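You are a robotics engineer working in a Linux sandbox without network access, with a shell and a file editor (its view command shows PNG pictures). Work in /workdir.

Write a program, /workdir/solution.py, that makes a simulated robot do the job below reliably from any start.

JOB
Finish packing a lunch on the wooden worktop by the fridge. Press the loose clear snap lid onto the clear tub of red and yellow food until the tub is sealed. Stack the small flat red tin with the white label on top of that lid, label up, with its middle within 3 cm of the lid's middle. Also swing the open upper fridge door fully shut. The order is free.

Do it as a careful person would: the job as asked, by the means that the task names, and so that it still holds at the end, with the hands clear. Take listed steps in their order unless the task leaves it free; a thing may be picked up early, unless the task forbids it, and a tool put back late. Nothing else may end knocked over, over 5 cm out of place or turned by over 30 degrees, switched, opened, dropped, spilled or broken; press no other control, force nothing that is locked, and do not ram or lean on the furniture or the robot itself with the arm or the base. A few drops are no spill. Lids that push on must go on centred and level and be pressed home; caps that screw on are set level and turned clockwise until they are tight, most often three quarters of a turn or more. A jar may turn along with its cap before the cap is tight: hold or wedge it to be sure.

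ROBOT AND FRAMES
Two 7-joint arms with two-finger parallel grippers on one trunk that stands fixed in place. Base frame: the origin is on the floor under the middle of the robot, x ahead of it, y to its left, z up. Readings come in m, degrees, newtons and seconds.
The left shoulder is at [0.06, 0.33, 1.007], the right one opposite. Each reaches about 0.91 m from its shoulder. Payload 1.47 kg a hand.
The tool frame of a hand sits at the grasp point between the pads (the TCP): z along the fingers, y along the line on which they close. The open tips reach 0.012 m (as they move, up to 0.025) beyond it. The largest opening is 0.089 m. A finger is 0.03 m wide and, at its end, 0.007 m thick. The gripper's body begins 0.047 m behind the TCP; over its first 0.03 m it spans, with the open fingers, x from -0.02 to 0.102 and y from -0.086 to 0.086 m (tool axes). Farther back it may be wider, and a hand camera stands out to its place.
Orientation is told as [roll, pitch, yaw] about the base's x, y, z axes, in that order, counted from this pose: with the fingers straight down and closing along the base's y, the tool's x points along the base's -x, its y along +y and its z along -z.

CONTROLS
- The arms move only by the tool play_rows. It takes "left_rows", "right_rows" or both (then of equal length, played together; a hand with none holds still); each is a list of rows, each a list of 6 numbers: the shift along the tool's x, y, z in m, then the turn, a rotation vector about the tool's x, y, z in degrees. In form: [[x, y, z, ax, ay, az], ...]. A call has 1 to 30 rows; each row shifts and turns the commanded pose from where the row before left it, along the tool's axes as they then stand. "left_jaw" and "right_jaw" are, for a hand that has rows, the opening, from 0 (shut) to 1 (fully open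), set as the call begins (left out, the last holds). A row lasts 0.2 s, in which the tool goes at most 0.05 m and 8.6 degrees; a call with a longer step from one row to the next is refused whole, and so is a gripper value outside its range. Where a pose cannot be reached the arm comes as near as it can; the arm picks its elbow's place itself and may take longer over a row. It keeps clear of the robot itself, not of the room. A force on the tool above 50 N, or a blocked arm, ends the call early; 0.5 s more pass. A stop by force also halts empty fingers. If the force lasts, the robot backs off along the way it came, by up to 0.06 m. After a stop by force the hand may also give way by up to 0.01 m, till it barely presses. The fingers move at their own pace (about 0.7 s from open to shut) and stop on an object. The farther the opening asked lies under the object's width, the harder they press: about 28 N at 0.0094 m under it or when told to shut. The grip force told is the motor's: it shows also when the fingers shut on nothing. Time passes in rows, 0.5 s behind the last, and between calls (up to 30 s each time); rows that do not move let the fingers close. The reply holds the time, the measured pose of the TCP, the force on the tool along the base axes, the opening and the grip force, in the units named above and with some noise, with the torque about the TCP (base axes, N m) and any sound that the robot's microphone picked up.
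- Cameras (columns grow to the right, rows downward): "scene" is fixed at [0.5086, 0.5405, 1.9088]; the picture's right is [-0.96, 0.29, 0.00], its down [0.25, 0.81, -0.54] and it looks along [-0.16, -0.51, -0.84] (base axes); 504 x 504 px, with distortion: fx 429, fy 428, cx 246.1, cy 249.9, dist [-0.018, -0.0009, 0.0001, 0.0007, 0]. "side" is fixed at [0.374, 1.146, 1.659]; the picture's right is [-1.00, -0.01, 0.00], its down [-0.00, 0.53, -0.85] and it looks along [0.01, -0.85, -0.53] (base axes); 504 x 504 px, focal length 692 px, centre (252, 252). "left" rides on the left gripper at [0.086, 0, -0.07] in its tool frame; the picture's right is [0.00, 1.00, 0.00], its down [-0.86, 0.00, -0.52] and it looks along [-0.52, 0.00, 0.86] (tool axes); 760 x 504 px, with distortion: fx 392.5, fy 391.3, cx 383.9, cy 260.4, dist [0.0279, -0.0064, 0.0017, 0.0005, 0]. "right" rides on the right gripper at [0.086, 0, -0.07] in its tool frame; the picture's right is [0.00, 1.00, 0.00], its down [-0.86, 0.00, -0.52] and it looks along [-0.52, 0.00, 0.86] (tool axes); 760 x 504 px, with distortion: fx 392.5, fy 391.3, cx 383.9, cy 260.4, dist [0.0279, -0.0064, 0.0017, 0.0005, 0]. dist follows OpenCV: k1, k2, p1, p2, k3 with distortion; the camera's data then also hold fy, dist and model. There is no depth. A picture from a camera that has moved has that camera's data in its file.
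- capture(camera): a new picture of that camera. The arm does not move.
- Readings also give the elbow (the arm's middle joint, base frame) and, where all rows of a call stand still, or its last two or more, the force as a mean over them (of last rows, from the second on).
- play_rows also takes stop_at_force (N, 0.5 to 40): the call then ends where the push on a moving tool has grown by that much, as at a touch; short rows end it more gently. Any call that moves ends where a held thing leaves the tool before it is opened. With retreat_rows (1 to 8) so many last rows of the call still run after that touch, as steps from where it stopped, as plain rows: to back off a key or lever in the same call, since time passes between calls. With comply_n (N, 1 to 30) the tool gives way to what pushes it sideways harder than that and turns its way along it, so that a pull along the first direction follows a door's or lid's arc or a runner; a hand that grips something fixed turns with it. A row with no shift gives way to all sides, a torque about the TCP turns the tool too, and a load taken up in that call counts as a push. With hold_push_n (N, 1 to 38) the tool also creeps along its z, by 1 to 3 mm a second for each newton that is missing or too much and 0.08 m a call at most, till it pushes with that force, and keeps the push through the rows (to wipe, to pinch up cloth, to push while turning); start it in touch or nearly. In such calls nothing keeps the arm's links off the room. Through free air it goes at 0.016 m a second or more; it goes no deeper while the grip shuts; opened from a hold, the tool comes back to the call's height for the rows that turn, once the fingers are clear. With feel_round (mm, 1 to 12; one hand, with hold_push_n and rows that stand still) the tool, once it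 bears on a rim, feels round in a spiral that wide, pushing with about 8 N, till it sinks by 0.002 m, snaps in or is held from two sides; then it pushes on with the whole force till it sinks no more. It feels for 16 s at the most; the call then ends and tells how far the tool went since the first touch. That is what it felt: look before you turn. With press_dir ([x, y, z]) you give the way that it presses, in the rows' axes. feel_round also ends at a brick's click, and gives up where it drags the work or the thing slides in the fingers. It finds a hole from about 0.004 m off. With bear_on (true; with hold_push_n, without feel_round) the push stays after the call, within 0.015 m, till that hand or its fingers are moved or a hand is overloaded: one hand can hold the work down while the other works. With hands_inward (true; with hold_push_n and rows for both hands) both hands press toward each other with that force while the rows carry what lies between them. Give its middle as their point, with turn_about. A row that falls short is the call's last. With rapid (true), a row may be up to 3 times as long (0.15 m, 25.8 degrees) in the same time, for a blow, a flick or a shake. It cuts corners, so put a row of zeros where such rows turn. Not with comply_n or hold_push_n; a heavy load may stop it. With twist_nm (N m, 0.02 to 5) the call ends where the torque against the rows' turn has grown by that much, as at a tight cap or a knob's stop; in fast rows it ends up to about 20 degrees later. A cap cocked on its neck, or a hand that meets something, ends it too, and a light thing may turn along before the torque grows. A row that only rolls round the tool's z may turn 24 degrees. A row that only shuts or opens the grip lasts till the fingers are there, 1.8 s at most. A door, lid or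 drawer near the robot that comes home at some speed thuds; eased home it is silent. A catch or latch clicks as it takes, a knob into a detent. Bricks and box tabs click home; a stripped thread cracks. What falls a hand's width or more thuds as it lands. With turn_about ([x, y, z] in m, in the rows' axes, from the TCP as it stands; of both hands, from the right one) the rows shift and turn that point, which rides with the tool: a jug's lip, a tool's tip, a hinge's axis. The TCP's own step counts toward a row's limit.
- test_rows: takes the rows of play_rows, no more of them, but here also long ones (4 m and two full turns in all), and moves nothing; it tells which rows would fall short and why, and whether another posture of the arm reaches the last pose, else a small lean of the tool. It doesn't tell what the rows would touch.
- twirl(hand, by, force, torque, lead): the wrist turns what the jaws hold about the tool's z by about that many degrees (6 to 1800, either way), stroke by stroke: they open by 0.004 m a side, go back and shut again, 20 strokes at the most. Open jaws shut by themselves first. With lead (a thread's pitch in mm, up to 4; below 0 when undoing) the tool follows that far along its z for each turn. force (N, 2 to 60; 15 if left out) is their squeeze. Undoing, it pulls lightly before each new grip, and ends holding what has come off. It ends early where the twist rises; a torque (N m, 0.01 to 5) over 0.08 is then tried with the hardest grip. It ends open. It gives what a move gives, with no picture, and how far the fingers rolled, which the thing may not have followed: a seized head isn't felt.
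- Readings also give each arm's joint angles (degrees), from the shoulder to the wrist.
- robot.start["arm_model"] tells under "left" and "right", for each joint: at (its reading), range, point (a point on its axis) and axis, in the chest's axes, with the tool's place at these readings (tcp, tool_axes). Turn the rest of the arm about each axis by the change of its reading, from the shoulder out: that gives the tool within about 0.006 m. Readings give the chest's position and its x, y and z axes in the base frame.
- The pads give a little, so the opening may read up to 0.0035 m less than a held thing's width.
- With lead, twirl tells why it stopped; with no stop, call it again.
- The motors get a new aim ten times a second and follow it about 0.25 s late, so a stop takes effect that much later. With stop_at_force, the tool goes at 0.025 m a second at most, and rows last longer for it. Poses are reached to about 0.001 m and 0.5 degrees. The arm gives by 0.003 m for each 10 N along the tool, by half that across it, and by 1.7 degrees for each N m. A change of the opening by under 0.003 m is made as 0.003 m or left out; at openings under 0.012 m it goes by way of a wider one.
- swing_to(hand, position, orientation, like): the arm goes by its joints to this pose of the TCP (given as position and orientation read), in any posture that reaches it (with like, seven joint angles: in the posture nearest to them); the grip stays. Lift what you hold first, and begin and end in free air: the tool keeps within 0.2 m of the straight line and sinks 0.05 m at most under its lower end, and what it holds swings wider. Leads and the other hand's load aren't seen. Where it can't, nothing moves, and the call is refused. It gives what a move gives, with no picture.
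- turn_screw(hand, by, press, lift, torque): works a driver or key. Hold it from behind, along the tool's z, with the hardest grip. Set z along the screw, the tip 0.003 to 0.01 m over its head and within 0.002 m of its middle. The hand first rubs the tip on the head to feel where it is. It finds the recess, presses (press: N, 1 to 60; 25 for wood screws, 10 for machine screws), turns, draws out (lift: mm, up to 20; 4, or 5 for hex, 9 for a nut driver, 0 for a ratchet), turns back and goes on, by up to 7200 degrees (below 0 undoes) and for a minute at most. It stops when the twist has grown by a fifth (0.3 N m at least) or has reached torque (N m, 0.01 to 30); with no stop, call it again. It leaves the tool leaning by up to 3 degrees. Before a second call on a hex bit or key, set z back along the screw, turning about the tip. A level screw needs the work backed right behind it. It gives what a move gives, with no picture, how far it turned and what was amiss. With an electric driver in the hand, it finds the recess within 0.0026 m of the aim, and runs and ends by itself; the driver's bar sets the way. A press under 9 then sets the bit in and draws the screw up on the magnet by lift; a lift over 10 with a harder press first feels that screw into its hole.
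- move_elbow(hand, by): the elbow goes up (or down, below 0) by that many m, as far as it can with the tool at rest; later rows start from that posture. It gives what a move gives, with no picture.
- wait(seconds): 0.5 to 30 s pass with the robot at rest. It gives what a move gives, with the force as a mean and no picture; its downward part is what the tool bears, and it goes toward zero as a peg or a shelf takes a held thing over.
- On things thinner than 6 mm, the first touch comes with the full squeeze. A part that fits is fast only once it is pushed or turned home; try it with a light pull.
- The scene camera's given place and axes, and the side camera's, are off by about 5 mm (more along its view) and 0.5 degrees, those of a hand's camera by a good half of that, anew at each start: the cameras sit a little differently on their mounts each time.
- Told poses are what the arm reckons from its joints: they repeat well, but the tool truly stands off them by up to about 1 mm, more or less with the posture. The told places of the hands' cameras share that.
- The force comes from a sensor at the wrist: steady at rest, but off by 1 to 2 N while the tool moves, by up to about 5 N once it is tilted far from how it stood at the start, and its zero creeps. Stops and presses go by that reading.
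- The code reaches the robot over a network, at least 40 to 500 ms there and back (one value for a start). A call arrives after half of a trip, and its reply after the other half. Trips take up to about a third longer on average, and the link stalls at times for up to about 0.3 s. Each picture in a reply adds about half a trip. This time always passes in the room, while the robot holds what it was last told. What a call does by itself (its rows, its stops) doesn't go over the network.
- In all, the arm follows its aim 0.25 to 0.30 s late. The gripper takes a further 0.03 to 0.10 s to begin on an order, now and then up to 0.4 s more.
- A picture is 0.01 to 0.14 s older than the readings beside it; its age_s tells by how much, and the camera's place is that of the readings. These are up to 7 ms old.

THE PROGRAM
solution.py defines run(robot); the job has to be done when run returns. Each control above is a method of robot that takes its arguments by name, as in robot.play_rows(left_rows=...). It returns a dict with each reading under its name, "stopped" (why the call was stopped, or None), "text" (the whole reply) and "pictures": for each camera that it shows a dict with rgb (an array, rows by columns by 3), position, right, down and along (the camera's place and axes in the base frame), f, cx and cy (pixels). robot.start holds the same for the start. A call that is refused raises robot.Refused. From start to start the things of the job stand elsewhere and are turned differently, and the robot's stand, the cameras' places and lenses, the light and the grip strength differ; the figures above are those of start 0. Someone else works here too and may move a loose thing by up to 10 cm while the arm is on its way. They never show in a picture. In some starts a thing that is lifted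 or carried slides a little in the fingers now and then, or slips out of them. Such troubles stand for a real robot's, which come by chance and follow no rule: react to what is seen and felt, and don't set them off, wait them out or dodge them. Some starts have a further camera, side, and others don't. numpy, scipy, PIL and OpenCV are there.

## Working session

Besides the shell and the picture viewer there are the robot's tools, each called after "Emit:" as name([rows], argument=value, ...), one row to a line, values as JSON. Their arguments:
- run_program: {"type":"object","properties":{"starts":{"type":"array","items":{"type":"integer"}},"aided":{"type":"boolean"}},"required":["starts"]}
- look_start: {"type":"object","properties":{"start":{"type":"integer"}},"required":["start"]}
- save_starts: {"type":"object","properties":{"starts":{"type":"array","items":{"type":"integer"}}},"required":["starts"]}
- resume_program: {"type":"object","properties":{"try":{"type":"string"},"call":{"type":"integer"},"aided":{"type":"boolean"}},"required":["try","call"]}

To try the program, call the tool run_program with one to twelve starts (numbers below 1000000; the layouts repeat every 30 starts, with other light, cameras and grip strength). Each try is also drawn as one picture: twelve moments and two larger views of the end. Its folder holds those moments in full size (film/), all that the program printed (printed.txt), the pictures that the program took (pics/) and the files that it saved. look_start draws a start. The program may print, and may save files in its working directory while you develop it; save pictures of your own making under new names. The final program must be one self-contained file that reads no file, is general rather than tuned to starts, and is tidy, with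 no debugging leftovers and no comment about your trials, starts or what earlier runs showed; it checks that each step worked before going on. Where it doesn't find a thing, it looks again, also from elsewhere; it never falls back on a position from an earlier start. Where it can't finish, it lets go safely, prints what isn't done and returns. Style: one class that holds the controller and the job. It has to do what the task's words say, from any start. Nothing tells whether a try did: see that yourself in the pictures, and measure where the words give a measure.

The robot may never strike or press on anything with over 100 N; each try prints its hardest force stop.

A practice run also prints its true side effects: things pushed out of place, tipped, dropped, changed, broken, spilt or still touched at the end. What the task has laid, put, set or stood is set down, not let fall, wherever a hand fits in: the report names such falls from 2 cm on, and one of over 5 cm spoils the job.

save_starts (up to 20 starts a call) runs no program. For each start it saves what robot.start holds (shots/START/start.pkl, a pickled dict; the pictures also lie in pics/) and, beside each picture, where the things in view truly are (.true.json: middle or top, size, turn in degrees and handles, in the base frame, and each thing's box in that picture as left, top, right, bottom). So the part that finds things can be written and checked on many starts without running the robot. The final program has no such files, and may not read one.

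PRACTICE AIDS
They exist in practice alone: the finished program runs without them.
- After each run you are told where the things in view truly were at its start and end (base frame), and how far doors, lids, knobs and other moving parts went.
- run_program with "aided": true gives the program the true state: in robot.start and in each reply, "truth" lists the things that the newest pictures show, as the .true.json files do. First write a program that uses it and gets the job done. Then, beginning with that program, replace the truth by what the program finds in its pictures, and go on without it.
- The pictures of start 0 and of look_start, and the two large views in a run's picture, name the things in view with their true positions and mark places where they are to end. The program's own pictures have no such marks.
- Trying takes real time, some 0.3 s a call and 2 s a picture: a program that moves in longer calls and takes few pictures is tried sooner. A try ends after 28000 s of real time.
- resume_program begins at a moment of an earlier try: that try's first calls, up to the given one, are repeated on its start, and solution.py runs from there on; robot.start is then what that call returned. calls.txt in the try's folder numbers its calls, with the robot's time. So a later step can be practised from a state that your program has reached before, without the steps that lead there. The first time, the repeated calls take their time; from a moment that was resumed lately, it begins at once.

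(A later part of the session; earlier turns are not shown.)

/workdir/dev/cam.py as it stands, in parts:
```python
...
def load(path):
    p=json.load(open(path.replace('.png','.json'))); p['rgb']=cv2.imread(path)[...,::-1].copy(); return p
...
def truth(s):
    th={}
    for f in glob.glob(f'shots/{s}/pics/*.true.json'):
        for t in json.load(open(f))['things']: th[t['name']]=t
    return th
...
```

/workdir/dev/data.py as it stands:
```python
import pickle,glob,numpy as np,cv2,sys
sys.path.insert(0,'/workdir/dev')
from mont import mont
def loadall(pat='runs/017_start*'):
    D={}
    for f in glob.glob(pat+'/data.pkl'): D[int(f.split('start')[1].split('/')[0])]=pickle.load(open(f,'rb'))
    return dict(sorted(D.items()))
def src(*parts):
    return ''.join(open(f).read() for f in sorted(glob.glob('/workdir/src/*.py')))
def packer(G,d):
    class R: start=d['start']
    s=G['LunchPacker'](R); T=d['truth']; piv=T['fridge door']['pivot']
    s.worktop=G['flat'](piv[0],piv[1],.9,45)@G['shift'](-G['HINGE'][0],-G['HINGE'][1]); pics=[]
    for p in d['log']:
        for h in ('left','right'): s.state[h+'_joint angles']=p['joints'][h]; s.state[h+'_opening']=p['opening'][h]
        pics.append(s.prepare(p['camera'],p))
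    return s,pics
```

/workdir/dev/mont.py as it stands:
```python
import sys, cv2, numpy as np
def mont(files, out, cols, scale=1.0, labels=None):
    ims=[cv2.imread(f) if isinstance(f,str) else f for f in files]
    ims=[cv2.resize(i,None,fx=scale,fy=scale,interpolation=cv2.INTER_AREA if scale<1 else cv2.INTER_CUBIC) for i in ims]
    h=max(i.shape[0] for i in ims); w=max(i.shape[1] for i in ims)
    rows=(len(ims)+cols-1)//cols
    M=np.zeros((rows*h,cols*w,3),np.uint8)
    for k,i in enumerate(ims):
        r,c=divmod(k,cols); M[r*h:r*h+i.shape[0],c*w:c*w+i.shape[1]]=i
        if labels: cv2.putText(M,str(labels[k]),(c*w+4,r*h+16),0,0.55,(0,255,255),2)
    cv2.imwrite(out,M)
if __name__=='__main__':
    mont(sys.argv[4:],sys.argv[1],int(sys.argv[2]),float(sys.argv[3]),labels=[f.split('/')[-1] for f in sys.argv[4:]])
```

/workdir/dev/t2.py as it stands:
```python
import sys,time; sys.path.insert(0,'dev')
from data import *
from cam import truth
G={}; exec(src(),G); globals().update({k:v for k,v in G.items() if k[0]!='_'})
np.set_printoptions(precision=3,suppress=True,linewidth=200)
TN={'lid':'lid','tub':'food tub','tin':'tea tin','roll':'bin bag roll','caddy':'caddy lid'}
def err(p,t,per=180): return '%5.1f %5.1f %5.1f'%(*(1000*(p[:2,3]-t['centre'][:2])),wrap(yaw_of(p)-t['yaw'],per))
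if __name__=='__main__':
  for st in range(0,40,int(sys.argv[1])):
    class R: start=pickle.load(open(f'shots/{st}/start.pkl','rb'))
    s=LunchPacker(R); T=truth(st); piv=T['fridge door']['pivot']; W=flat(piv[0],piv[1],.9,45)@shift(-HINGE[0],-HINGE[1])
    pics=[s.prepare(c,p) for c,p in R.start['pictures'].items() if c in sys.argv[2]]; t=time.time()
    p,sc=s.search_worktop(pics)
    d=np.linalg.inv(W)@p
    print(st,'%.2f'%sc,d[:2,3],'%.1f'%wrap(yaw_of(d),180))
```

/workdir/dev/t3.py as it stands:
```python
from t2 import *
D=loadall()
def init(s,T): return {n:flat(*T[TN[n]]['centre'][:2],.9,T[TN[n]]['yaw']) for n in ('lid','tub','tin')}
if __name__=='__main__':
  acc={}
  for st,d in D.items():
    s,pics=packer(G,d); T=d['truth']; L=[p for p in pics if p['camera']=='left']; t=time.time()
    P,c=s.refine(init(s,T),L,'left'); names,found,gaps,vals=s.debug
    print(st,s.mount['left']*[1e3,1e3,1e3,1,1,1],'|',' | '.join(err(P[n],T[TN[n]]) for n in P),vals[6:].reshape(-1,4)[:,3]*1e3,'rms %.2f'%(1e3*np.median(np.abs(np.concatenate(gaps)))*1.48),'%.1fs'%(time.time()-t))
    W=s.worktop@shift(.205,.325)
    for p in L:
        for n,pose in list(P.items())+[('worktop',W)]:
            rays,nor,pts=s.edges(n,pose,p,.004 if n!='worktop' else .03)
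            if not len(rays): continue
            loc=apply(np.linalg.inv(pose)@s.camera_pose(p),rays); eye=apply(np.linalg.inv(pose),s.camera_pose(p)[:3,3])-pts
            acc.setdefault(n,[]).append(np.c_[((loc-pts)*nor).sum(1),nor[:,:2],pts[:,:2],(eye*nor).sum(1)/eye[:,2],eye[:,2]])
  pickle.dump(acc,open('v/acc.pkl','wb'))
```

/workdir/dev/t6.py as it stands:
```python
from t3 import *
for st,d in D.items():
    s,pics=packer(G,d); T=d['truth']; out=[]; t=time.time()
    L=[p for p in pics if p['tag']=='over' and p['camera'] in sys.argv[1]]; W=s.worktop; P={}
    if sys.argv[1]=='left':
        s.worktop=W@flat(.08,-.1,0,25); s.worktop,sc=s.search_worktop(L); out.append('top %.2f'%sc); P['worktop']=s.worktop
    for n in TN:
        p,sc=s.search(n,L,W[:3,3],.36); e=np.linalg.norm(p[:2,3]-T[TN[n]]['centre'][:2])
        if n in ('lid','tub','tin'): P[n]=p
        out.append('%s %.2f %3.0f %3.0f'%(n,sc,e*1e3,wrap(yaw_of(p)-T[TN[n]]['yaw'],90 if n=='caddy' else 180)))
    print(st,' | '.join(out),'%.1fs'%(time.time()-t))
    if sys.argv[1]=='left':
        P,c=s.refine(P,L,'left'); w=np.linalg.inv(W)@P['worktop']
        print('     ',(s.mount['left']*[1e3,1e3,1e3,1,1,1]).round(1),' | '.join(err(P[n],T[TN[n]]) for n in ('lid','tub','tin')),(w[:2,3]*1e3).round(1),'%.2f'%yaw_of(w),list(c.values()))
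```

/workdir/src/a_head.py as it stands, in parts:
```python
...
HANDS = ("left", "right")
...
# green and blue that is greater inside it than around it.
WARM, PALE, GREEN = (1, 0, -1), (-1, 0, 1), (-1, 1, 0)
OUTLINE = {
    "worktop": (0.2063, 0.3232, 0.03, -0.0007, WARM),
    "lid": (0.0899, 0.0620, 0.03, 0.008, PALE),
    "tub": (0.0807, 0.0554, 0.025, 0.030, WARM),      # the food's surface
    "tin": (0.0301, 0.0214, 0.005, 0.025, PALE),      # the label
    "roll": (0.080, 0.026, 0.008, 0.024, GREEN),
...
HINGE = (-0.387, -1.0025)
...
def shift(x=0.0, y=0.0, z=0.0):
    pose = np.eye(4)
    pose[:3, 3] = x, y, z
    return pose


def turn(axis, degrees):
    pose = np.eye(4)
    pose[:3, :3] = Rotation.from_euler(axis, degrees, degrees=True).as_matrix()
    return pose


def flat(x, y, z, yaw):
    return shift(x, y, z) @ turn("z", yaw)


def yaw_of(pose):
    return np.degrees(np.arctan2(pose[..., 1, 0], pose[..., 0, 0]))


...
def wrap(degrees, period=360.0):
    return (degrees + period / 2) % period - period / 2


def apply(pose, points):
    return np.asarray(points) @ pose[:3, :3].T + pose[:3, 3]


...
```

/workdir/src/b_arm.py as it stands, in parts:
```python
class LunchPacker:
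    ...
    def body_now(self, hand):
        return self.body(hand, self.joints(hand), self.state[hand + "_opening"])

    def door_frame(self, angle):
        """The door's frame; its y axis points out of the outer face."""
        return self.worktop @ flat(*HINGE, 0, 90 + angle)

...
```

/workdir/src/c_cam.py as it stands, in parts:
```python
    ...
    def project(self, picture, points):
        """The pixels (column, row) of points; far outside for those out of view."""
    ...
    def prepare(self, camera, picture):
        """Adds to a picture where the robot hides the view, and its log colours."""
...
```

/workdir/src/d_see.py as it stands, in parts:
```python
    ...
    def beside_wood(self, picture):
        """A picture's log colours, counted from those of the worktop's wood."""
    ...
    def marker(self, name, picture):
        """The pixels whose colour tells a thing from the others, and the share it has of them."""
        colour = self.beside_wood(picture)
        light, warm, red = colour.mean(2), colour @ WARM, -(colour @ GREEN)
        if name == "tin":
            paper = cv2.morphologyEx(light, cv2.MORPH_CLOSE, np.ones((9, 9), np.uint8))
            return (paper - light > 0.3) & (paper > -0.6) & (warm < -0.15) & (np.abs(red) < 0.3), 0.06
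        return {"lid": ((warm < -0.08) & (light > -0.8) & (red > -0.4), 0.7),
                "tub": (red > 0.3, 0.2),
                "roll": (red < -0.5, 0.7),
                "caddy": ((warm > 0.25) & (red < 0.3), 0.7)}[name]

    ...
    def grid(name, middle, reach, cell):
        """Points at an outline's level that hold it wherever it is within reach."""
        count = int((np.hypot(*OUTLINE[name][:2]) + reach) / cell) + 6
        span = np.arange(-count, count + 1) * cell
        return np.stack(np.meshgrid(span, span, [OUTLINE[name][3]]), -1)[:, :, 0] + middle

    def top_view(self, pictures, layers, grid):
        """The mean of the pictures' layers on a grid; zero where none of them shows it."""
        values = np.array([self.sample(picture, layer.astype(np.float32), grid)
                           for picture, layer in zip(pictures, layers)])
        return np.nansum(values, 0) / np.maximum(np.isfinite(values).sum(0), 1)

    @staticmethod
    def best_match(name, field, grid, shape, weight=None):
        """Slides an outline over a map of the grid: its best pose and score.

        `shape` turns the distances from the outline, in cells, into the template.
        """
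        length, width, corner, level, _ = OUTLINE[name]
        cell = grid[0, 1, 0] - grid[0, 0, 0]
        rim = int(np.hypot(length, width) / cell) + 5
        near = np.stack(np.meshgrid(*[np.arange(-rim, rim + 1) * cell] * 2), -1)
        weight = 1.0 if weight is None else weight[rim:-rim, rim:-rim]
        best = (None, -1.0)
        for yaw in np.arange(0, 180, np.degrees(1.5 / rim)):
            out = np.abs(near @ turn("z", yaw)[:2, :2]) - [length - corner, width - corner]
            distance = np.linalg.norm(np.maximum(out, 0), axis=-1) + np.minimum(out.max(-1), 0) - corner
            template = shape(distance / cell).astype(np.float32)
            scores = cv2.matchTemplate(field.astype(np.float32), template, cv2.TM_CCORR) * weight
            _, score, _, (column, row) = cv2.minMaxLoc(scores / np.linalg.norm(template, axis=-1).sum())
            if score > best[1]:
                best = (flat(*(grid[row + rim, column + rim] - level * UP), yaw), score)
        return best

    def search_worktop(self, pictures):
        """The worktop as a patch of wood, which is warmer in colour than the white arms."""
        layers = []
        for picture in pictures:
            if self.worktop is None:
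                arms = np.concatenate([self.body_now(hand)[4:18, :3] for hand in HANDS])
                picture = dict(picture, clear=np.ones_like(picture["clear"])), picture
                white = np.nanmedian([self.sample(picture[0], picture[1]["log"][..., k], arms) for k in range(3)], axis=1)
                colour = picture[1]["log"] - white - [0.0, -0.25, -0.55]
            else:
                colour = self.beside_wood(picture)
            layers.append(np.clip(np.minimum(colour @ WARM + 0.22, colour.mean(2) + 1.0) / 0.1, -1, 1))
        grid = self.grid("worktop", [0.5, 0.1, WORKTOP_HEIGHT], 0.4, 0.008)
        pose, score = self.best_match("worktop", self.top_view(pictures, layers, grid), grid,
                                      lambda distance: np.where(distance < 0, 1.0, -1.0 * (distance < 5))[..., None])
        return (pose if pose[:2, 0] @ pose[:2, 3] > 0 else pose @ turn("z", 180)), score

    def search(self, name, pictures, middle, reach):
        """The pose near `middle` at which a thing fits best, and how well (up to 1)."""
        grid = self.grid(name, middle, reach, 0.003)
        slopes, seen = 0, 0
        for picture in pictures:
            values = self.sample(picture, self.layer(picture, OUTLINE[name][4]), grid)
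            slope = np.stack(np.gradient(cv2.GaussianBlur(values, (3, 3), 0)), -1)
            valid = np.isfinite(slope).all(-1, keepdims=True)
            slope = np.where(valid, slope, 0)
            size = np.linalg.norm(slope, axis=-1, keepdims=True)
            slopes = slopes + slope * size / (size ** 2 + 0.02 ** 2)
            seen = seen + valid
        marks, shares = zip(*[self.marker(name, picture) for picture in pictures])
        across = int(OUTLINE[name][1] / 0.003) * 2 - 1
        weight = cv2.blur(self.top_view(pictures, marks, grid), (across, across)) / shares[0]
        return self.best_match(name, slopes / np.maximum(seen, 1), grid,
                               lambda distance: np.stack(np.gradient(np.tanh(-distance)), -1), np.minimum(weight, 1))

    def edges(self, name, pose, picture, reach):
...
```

View /workdir/v/a.png

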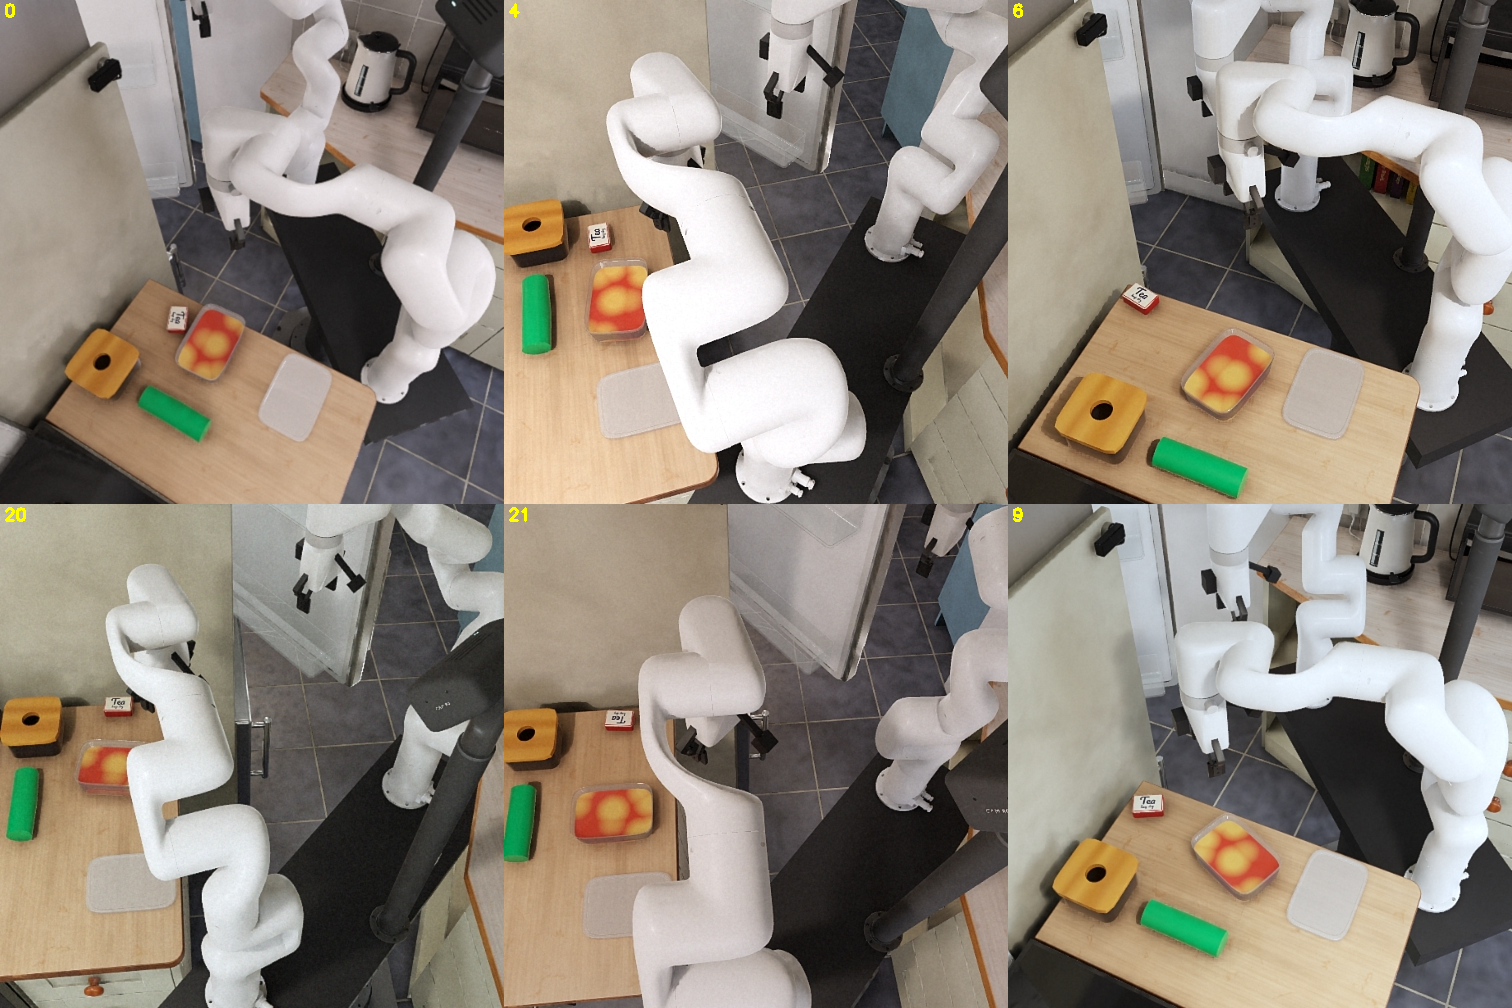

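```bash
cd /workdir/dev; cat > t8.py <<'E'
from t2 import *
ims=[]
for st in (0,4,6,20,21,9,13,30):
    class R: start=pickle.load(open(f'shots/{st}/start.pkl','rb'))
    s=LunchPacker(R); T=truth(st); piv=T['fridge door']['pivot']; W=flat(piv[0],piv[1],.9,45)@shift(-HINGE[0],-HINGE[1])
    p=s.prepare('scene',R.start['pictures']['scene'])
    arms=np.concatenate([s.body_now(h)[4:18,:3] for h in HANDS])
    px=s.project(p,arms); ok=((px>0)&(px<500)).all(1); px=px[ok].astype(int)
    white=np.median(p['log'][px[:,1],px[:,0]],axis=0)
    s.worktop=W; s.beside_wood(p)
    print(st,p['wood']-white,(p['wood']-white)@WARM, (p['wood']-white)@GREEN)
    g=s.grid('worktop',[.5,.1,.9],.4,.008)
    f=s.top_view([p],[(p['log']-white)@WARM],g)
    im=cv2.applyColorMap(np.clip(f*300,0,255).astype(np.uint8),cv2.COLORMAP_JET)
    c=apply(W,[[-.206,-.323,0],[.206,-.323,0],[.206,.323,0],[-.206,.323,0]])
    cv2.polylines(im,[((c[:,:2]-g[0,0,:2])/.008).astype(np.int32)],True,(255,255,255),1)
    ims.append(im)
mont(ims,'v/a.png',4,1.8)
E
python3 t8.py
```

```text
0 [-0.184 -0.381 -0.668] 0.4838552474975586 -0.19687604904174805
4 [-0.034 -0.171 -0.451] 0.4165191650390625 -0.13676214218139648
6 [-0.176 -0.374 -0.707] 0.5316066741943359 -0.19864130020141602
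20 [-0.012 -0.153 -0.386] 0.3743166923522949 -0.14091253280639648
21 [-0.048 -0.213 -0.524] 0.4763050079345703 -0.16522645950317383
9 [-0.102 -0.293 -0.6  ] 0.49811840057373047 -0.19066762924194336
13 [-0.139 -0.293 -0.525] 0.38564443588256836 -0.1540822982788086
30 [-0.146 -0.342 -0.648] 0.5022702217102051 -0.19663572311401367
```

View /workdir/v/a.png

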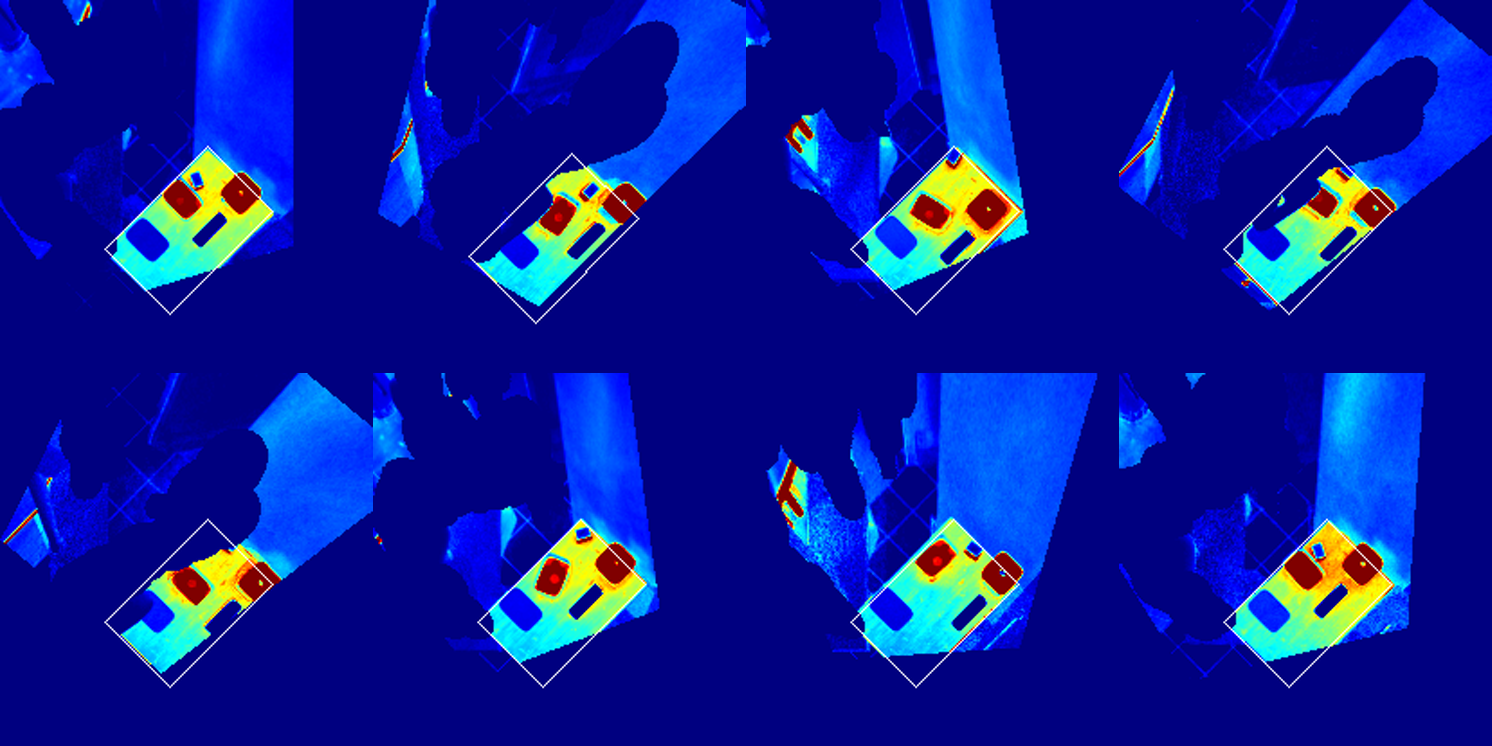

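```bash
cd /workdir/dev; cat > t8.py <<'E'
from t3 import *
ims=[]
for st in (0,4,21):
    d=D[st]; s,pics=packer(G,d); L=[p for p in pics if p['tag']=='over' and p['camera']=='left']; W=s.worktop
    g=s.grid('worktop',W[:3,3],.1,.004)
    for p in L:
        f=s.top_view([p],[s.beside_wood(p)@WARM+.5],g)
        im=cv2.applyColorMap(np.clip(f*300,0,255).astype(np.uint8),cv2.COLORMAP_JET)
        c=apply(W,[[-.206,-.323,0],[.206,-.323,0],[.206,.323,0],[-.206,.323,0]])
        cv2.polylines(im,[((c[:,:2]-g[0,0,:2])/.004).astype(np.int32)],True,(255,255,255),1)
        ims.append(im)
    ims.append(cv2.resize(L[0]['rgb'][...,::-1],None,fx=.33,fy=.33))
mont(ims,'v/a.png',4,1.3)
E
python3 t8.py
```

```text
(no output)
```

View /workdir/v/a.png

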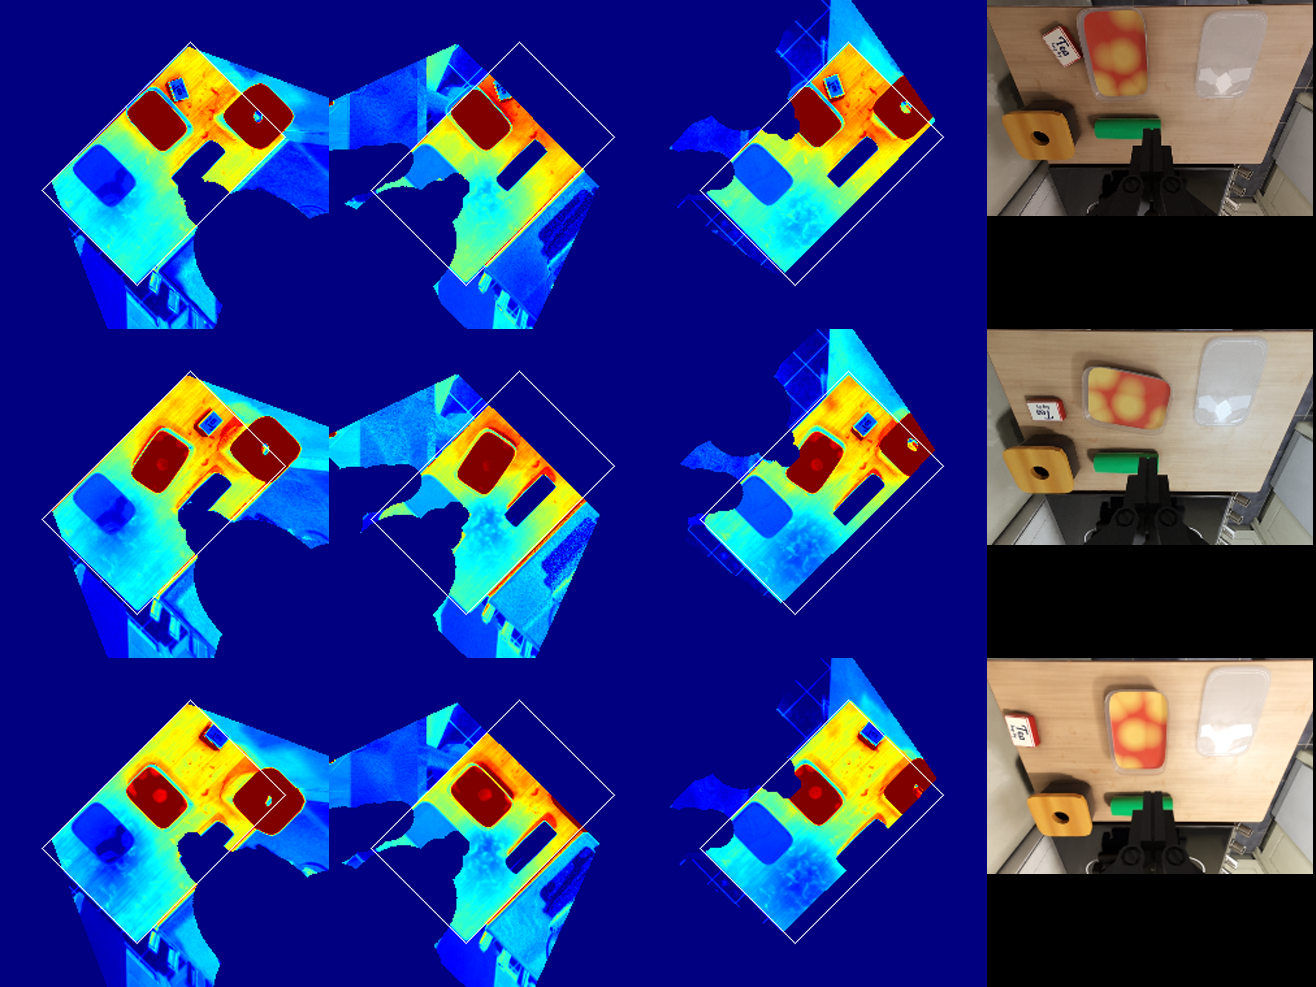

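```bash
cd /workdir; python3 - <<'E'
import re
s=open('src/d_see.py').read()
a=s.index('    def search_worktop'); b=s.index('    def search(self')
s=s[:a]+s[b:]
s=s.replace('''        grid = self.grid(name, middle, reach, 0.003)
''','''        cell = 0.006 if name == "worktop" else 0.003
        grid = self.grid(name, middle, reach, cell)
''')
s=s.replace('''        marks, shares = zip(*[self.marker(name, picture) for picture in pictures])
        across = int(OUTLINE[name][1] / 0.003) * 2 - 1
        weight = cv2.blur(self.top_view(pictures, marks, grid), (across, across)) / shares[0]
        return self.best_match(name, slopes / np.maximum(seen, 1), grid,
                               lambda distance: np.stack(np.gradient(np.tanh(-distance)), -1), np.minimum(weight, 1))
''','''        marks, shares = zip(*[self.marker(name, picture) for picture in pictures])
        across = int(OUTLINE[name][1] / cell) * 2 - 1
        weight = cv2.blur(self.top_view(pictures, marks, grid), (across, across)) / shares[0]
        return self.best_match(name, slopes / np.maximum(seen, 1), grid, np.minimum(weight, 1))
''')
s=s.replace('''    def best_match(name, field, grid, shape, weight=None):
        """Slides an outline over a map of the grid: its best pose and score.

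        `shape` turns the distances from the outline, in cells, into the template.
        """''','''    def best_match(name, slopes, grid, weight):
        """Slides an outline over a map of colour slopes: its best pose and score."""''')
s=s.replace('''        weight = 1.0 if weight is None else weight[rim:-rim, rim:-rim]
''','''        weight = weight[rim:-rim, rim:-rim]
''')
s=s.replace('''template = shape(distance / cell).astype(np.float32)
            scores = cv2.matchTemplate(field.astype''','''template = np.stack(np.gradient(np.tanh(-distance / cell)), -1).astype(np.float32)
            scores = cv2.matchTemplate(slopes.astype''')
s=s.replace('''        colour = self.beside_wood(picture)
        light, warm''','''        if name == "worktop":
            colour = picture["log"] - np.median(picture["log"], axis=(0, 1))
            return (colour @ WARM > -0.2) & (colour[..., 0] > -0.3), 0.5
        colour = self.beside_wood(picture)
        light, warm''')
open('src/d_see.py','w').write(s)
E
cd dev; cat > t2b.py <<'E'
from t2 import *
for mix in [(1,0,-1),(1.5,0,-1),(2,0,-1.5)]:
  G['OUTLINE']['worktop']=G['OUTLINE']['worktop'][:4]+(mix,); out=[]; t=time.time()
  for st in range(0,40):
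    class R: start=pickle.load(open(f'shots/{st}/start.pkl','rb'))
    s=LunchPacker(R); T=truth(st); piv=T['fridge door']['pivot']; W=flat(piv[0],piv[1],.9,45)@shift(-HINGE[0],-HINGE[1])
    pics=[s.prepare(c,p) for c,p in R.start['pictures'].items() if c in sys.argv[1]]
    p,sc=s.search('worktop',pics,[.5,.1,.9],.4)
    d=np.linalg.inv(W)@p
    out.append('%d:%.2f,%.0f,%.0f,%.0f'%(st,sc,*(d[:2,3]*1e3),wrap(yaw_of(d),180)))
  print(mix,time.time()-t,' '.join(out))
E
python3 t2b.py scene
```

```text
(1, 0, -1) 37.444742918014526 0:0.56,-0,7,0 1:0.54,-4,2,0 2:0.58,4,2,0 3:0.46,5,-5,0 4:0.18,90,-5,4 5:0.44,-16,-10,2 6:0.41,4,-15,2 7:0.54,-0,7,0 8:0.52,5,-15,0 9:0.46,-4,-6,0 10:0.37,4,-6,0 11:0.42,-1,-11,0 12:0.40,13,10,0 13:0.37,-17,-231,-2 14:0.61,-5,-7,0 15:0.54,5,3,2 16:0.43,-9,-19,0 17:0.50,-4,-6,2 18:0.45,-4,-23,2 19:0.47,-17,-2,2 20:0.22,-170,-689,-5 21:0.16,93,-36,-1 22:0.53,8,-2,0 23:0.49,16,6,0 24:0.44,-13,-15,2 25:0.50,-0,-10,2 26:0.33,-0,15,2 27:0.52,8,-3,0 28:0.56,-0,-2,0 29:0.51,13,-6,0 30:0.56,4,-15,0 31:0.53,0,-3,2 32:0.43,-13,-15,2 33:0.55,0,-1,0 34:0.58,5,-5,0 35:0.38,-4,-14,0 36:0.44,8,7,2 37:0.45,-4,-23,2 38:0.43,0,-3,2 39:0.51,-0,-19,0
(1.5, 0, -1) 38.8105742931366 0:0.61,-0,7,0 1:0.66,-8,-3,0 2:0.64,4,2,0 3:0.59,0,-1,0 4:0.16,43,-120,-86 5:0.60,-12,-5,-1 6:0.56,4,-6,0 7:0.58,4,2,-1 8:0.66,0,-11,-1 9:0.57,-4,-6,-1 10:0.48,8,-2,-2 11:0.57,-1,-3,0 12:0.52,13,2,-2 13:0.55,-17,7,0 14:0.69,-5,-7,0 15:0.62,5,3,0 16:0.52,-4,-15,-1 17:0.68,-4,2,0 18:0.64,-9,-10,0 19:0.54,-13,2,0 20:0.24,-166,-651,-3 21:0.17,-204,-129,89 22:0.66,8,-2,-1 23:0.57,20,10,-1 24:0.61,-13,-6,0 25:0.57,4,-6,0 26:0.38,-0,15,0 27:0.66,3,2,0 28:0.65,-0,7,0 29:0.64,13,-6,0 30:0.62,4,-6,0 31:0.69,0,6,0 32:0.55,-13,-6,0 33:0.70,0,7,0 34:0.68,0,-1,0 35:0.46,0,-10,-2 36:0.55,4,2,0 37:0.60,-0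,-10,0 38:0.52,-4,2,-1 39:0.58,4,-15,-1
(2, 0, -1.5) 40.68785357475281 0:0.62,-0,7,0 1:0.67,-4,2,0 2:0.65,4,2,0 3:0.59,0,-1,0 4:0.18,90,-5,4 5:0.60,-12,-5,-1 6:0.56,4,-6,0 7:0.60,-0,7,0 8:0.66,0,-11,-1 9:0.57,-4,-6,0 10:0.49,4,-6,-2 11:0.56,-1,-3,0 12:0.52,13,2,-2 13:0.53,-17,7,0 14:0.70,-5,-7,0 15:0.63,5,3,0 16:0.52,-4,-15,-1 17:0.67,-4,2,0 18:0.63,-9,-10,0 19:0.55,-17,-2,0 20:0.27,-170,-689,-3 21:0.17,-204,-129,89 22:0.67,8,-2,-1 23:0.58,20,10,-1 24:0.61,-13,-6,0 25:0.57,-0,-10,0 26:0.39,-0,15,0 27:0.66,3,2,0 28:0.66,-0,7,0 29:0.66,13,-6,0 30:0.63,4,-6,0 31:0.69,0,6,0 32:0.55,-13,-6,0 33:0.70,0,7,0 34:0.69,0,-1,0 35:0.47,0,-10,-2 36:0.54,4,2,0 37:0.60,-0,-10,0 38:0.52,-4,2,-1 39:0.59,-0,-19,0
```

```bash
cd /workdir/dev; sed -i 's/for mix in .*:$/for mix in [(1.5,0,-1)]:/' t2b.py; python3 t2b.py scene,left; python3 t2b.py scene,left,side; python3 - <<'E'
from mont import mont
mont([f'shots/{s}/pics/000_left.png' for s in (0,4,6,20,21,9)],'v/a.png',3,.6,labels=[0,4,6,20,21,9])
E
```

```text
(1.5, 0, -1) 39.00450253486633 0:0.53,-4,11,0 1:0.62,-8,-3,0 2:0.51,4,2,-1 3:0.54,0,-1,-1 4:0.30,111,-112,-89 5:0.53,-16,-1,0 6:0.45,-0,-2,0 7:0.56,-4,2,-1 8:0.58,-4,-7,-1 9:0.53,-4,-6,-1 10:0.48,4,2,-1 11:0.53,-5,-7,0 12:0.47,9,-3,-2 13:0.47,-13,2,0 14:0.58,-5,2,0 15:0.53,0,-1,0 16:0.47,-0,-10,-1 17:0.64,-0,-2,0 18:0.55,-4,-6,0 19:0.50,-13,2,0 20:0.30,110,-121,89 21:0.34,-9,-2,0 22:0.55,4,2,-1 23:0.49,16,14,-1 24:0.52,-9,-2,0 25:0.56,-0,-2,0 26:0.45,-0,7,0 27:0.61,3,2,0 28:0.54,-4,2,0 29:0.51,8,-2,0 30:0.53,-0,-2,0 31:0.65,-4,2,-1 32:0.53,-4,-6,0 33:0.65,5,3,0 34:0.59,0,-1,-1 35:0.40,-4,3,0 36:0.48,-0,-2,0 37:0.54,-4,-6,0 38:0.55,-4,2,0 39:0.53,-4,-15,0
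(1.5, 0, -1) 40.44046592712402 0:0.57,-0,7,0 1:0.58,-8,-3,0 2:0.50,-4,2,0 3:0.43,0,-1,0 4:0.44,0,-230,3 5:0.42,-16,-1,0 6:0.47,4,-6,0 7:0.58,-0,15,0 8:0.60,0,-3,0 9:0.50,-0,-2,-1 10:0.48,-0,7,0 11:0.51,-1,40,0 12:0.42,9,6,-1 13:0.53,-17,7,0 14:0.59,-5,10,0 15:0.48,0,-1,0 16:0.57,-4,79,0 17:0.64,-0,7,0 18:0.52,-0,-10,0 19:0.48,-9,7,-1 20:0.37,-0,7,0 21:0.37,-4,-6,0 22:0.41,8,-2,-1 23:0.37,12,10,-1 24:0.51,8,7,-1 25:0.56,-0,-2,0 26:0.65,-0,15,0 27:0.60,-1,-3,0 28:0.55,-4,11,0 29:0.49,8,-2,-1 30:0.53,-0,-2,-1 31:0.62,-4,2,0 32:0.51,-4,-6,-1 33:0.48,5,3,0 34:0.56,0,50,-1 35:0.29,-4,11,-1 36:0.54,-4,28,-1 37:0.48,-0,-2,-1 38:0.53,-4,2,0 39:0.56,4,-15,-1
```

View /workdir/v/a.png

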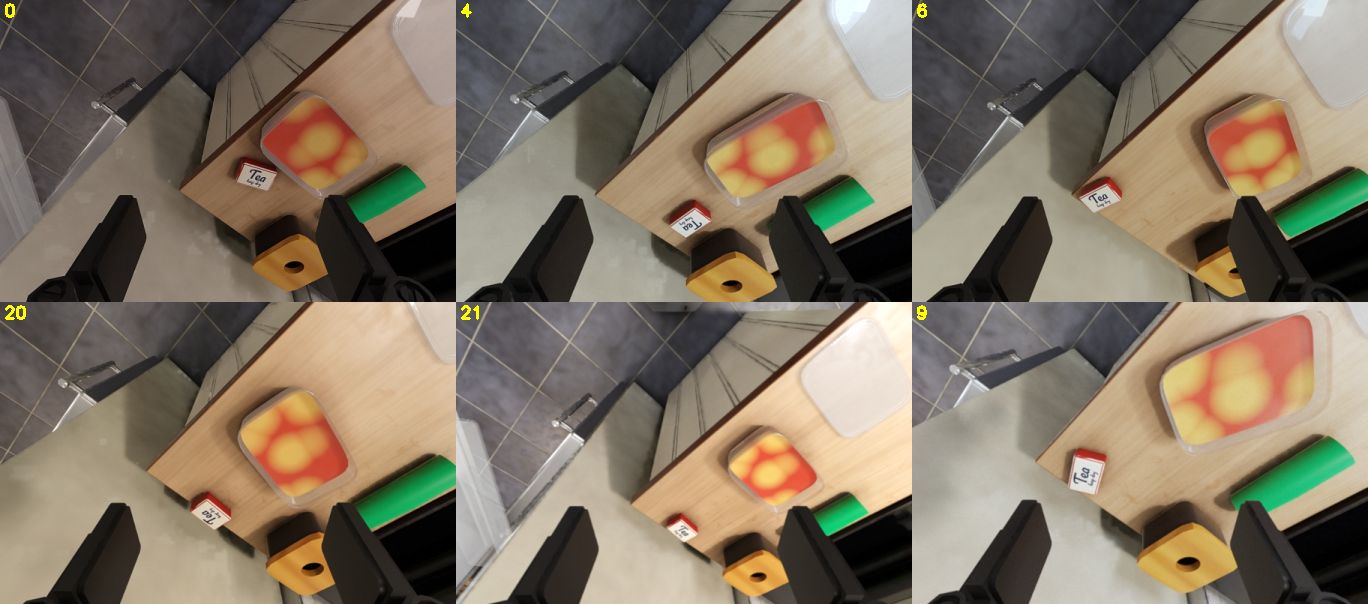

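```bash
cd /workdir; python3 - <<'E'
s=open('src/d_see.py').read()
s=s.replace('''            template = np.stack(np.gradient(np.tanh(-distance / cell)), -1).astype(np.float32)
            scores = cv2.matchTemplate(slopes.astype(np.float32), template, cv2.TM_CCORR) * weight
            _, score, _, (column, row) = cv2.minMaxLoc(scores / np.linalg.norm(template, axis=-1).sum())
''','''            template = np.stack(np.gradient(np.tanh(-distance / cell)), -1)
            size = np.linalg.norm(template, axis=-1)
            template = np.dstack([template, -0.25 * size]) / (0.75 * size.sum())
            scores = cv2.matchTemplate(slopes.astype(np.float32), template.astype(np.float32), cv2.TM_CCORR)
            _, score, _, (column, row) = cv2.minMaxLoc(scores * weight)
''')
s=s.replace('''            slopes = slopes + slope * size / (size ** 2 + 0.02 ** 2)
''','''            slopes = slopes + np.dstack([slope * size / (size ** 2 + 0.02 ** 2), valid])
''')
s=s.replace('''"""Slides an outline over a map of colour slopes: its best pose and score."""''','''"""Slides an outline over a map of colour slopes: its best pose and score.

        The map's third layer tells what was in view; a missing edge counts against it there.
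        """''')
open('src/d_see.py','w').write(s)
s=open('src/a_head.py').read()
s=s.replace('"worktop": (0.2063, 0.3232, 0.03, -0.0007, WARM)','"worktop": (0.2063, 0.3232, 0.03, -0.0007, WOOD)').replace('WARM, PALE, GREEN = (1, 0, -1), (-1, 0, 1), (-1, 1, 0)','WARM, PALE, GREEN, WOOD = (1, 0, -1), (-1, 0, 1), (-1, 1, 0), (1.5, 0, -1)')
open('src/a_head.py','w').write(s)
E
cd dev; python3 t2b.py scene,left
python3 - <<'E'
s=open('t6.py').read()
s=s.replace("s.worktop=W@flat(.08,-.1,0,25); s.worktop,sc=s.search_worktop(L);","s.worktop,sc=s.search('worktop',L,W[:3,3]+[.03,.05,0],.15); s.worktop=s.worktop@turn('z',180*(s.worktop[:2,0]@s.worktop[:2,3]<0));")
open('t6.py','w').write(s)
E
python3 t6.py left
```

```text
(1.5, 0, -1) 52.62331223487854 0:0.47,-4,11,0 1:0.56,-8,6,0 2:0.44,-0,7,0 3:0.49,0,-1,-1 4:0.21,-12,3,2 5:0.48,-16,-1,0 6:0.37,-0,-2,0 7:0.51,-4,2,-1 8:0.50,-4,-7,-1 9:0.48,-4,-6,-1 10:0.40,4,2,-1 11:0.46,-5,-7,0 12:0.37,9,-3,-2 13:0.38,-13,2,0 14:0.53,-5,2,0 15:0.48,0,-1,0 16:0.40,-0,-10,-1 17:0.59,-0,-2,0 18:0.48,-4,-6,0 19:0.44,-13,2,0 20:0.22,4,11,-2 21:0.26,-9,-2,0 22:0.49,4,2,-1 23:0.42,16,14,-1 24:0.45,-9,-2,0 25:0.52,-0,-2,0 26:0.39,-0,7,0 27:0.55,3,2,0 28:0.48,-4,2,0 29:0.41,8,-2,0 30:0.46,-0,-2,0 31:0.61,-4,2,-1 32:0.46,-4,-6,0 33:0.61,5,3,0 34:0.53,0,-1,0 35:0.32,-4,3,0 36:0.42,-0,-2,0 37:0.47,-4,-6,0 38:0.48,-4,2,0 39:0.47,-4,-15,0
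0 top 0.49 | lid 0.70   3  -1 | tub 0.75   2   1 | tin 0.79   2   1 | roll 0.90   1   0 | caddy 0.71   5   0 4.6s
      [ 0.6  1.4 -4.6  0.2 -0.2 -0.1]  -0.1  -1.6   0.0 |  -0.1  -1.4  -0.2 |  -1.2  -0.0   0.2 [-1.6 -1.1] 0.30 [0.86, 1.0, 1.0, 0.96]
1 top 0.52 | lid 0.70   1   1 | tub 0.84   1  -0 | tin 0.82   2   2 | roll 0.91   4   0 | caddy 0.67   3   0 4.6s
      [ 0.5  1.9  1.5  0.  -0.1  0. ]  -0.1  -0.1   0.1 |   0.3   0.5   0.4 |   0.6   2.7  -0.0 [ 1.2 -0.2] 0.24 [0.77, 1.0, 0.99, 0.88]
3 top 0.47 | lid 0.44   1   3 | tub 0.57   7   2 | tin 0.70   4   2 | roll 0.87   7   0 | caddy 0.57   4  -3 4.6s
      [ 1.7  1.5 -2.6 -0.2  0.2  0. ]   0.1   0.2   0.1 |   0.8   1.1   0.3 |   0.5   1.4   3.9 [1.1 0.4] 0.21 [0.87, 0.98, 0.99, 0.71]
4 top 0.35 | lid 0.35   3   3 | tub 0.60   3   1 | tin 0.59   2   1 | roll 0.86   5  -2 | caddy 0.40   8  -1 4.6s
      [ 2.1  1.4 -0.3 -0.4  0.3 -0.2]  -0.8   0.5  -0.1 |  -0.6   0.8   0.6 |  -1.6  -0.9  -0.1 [0.4 0.8] 0.05 [0.82, 1.0, 0.99, 0.79]
6 top 0.45 | lid 0.53   2   1 | tub 0.76   4   2 | tin 0.58   5   0 | roll 0.88   6   0 | caddy 0.56   5  -2 4.5s
      [ 1.6  1.  -0.  -0.2 -0.1  0.1]  -0.2  -0.1   0.1 |   0.4   0.3   0.6 |  -0.4   5.2   0.6 [-0.7 -0.2] 0.20 [0.86, 0.99, 1.0, 0.7]
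8 top 0.52 | lid 0.56   2   1 | tub 0.78   3  -0 | tin 0.28   4  -1 | roll 0.88   7   0 | caddy 0.54  14  -1 4.5s
      [1.  2.4 8.2 0.1 0.2 0.1]  -0.1  -0.8   0.0 |   0.4  -0.1   0.3 |   1.9   1.7  -0.3 [ 0.4 -0.4] 0.25 [0.76, 1.0, 1.0, 0.88]
9 top 0.44 | lid 0.46   1   1 | tub 0.78   1  -1 | tin 0.65   1  -1 | roll 0.89   3   0 | caddy 0.48   2  -3 4.5s
      [ 1.4  0.2  2.2 -0.4 -0.2 -0.1]   0.1   0.4  -0.0 |   0.3   0.2   0.4 |   0.2   1.7  -0.5 [-0.5 -0. ] 0.12 [0.78, 1.0, 0.99, 0.81]
12 top 0.43 | lid 0.51   3  -1 | tub 0.66   4   1 | tin 0.83   2   2 | roll 0.84   7   0 | caddy 0.33   7   0 4.6s
      [-2.   0.6  3.3 -0.   0.3  0. ]  -2.8  -1.3  -0.2 |   0.1   0.5  -0.6 |  -2.1  -0.7  -0.1 [1.3 0.3] -0.23 [0.87, 0.77, 0.99, 0.83]
17 top 0.43 | lid 0.64   1  -1 | tub 0.66   4   0 | tin 0.72   3  -0 | roll 0.86   3   0 | caddy 0.62   3  -1 4.6s
      [ 0.  -1.9 -0.6 -0.  -0.1 -0.1]  -0.6   0.1   0.2 |  -0.0   0.3  -0.2 |  -2.2   0.7   0.5 [-0.7  0.3] 0.16 [0.84, 0.98, 1.0, 0.84]
21 top 0.49 | lid 0.53   1   1 | tub 0.80   1   1 | tin 0.77   1   1 | roll 0.89   3   0 | caddy 0.62   2  -1 4.5s
      [-0.5 -1.5  2.9 -0.4 -0.1  0.2]   0.6  -0.6  -0.0 |  -0.5  -1.3   0.0 |  -1.0   1.1   0.6 [-0.6 -1.2] 0.01 [0.81, 0.99, 0.99, 1.0]
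25 top 0.51 | lid 0.58   2  -1 | tub 0.67   2  -1 | tin 0.68   3   3 | roll 0.86   2   0 | caddy 0.68   5   2 4.5s
      [-2.1 -0.2 -2.  -0.  -0.2 -0. ]   0.1  -0.5  -0.1 |   0.1  -1.0   0.1 |   1.4   0.4  -0.2 [-1.1 -0.6] 0.07 [0.85, 0.99, 0.99, 0.98]
28 top 0.50 | lid 0.66   1   1 | tub 0.73   3   1 | tin 0.79   2   3 | roll 0.88   6   0 | caddy 0.46   2  -1 4.5s
      [ 2.5 -1.3  3.6  0.2 -0.2  0. ]   0.2   0.7   0.1 |  -0.2   0.9  -0.2 |  -0.2   2.5   1.0 [-0.1  0.6] 0.32 [0.84, 0.99, 1.0, 0.89]
```

```bash
cd /workdir/dev; cat > t9.py <<'E'
from t2 import *
ims=[]
for st in map(int,sys.argv[1].split(',')):
    class R: start=pickle.load(open(f'shots/{st}/start.pkl','rb'))
    s=LunchPacker(R); T=truth(st); piv=T['fridge door']['pivot']; W=flat(piv[0],piv[1],.9,45)@shift(-HINGE[0],-HINGE[1]); s.worktop=W
    for c in ('scene','side','right'):
        if c not in R.start['pictures']: ims.append(np.zeros((50,50,3),np.uint8)); continue
        p=s.prepare(c,R.start['pictures'][c]); im=p['rgb'][...,::-1].copy()
        F=s.door_frame(35)
        for a,b in [((0,.02,-.225),(.578,.02,-.225)),((.578,.02,-.225),(.578,.02,.95)),((.578,-.05,-.225),(.578,-.05,.95)),((.543,.075,-.14),(.543,.075,.194)),((0,-.05,-.225),(.578,-.05,-.225))]:
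            for q in s.project(p,apply(F,np.linspace(a,b,25))): cv2.circle(im,tuple(int(x) for x in q),1,(0,0,255),-1)
        ims.append(im[:, :760] if c!='right' else im)
mont(ims,'v/a.png',3,.8)
E
python3 t9.py 0,9,20
```

```text
(no output)
```

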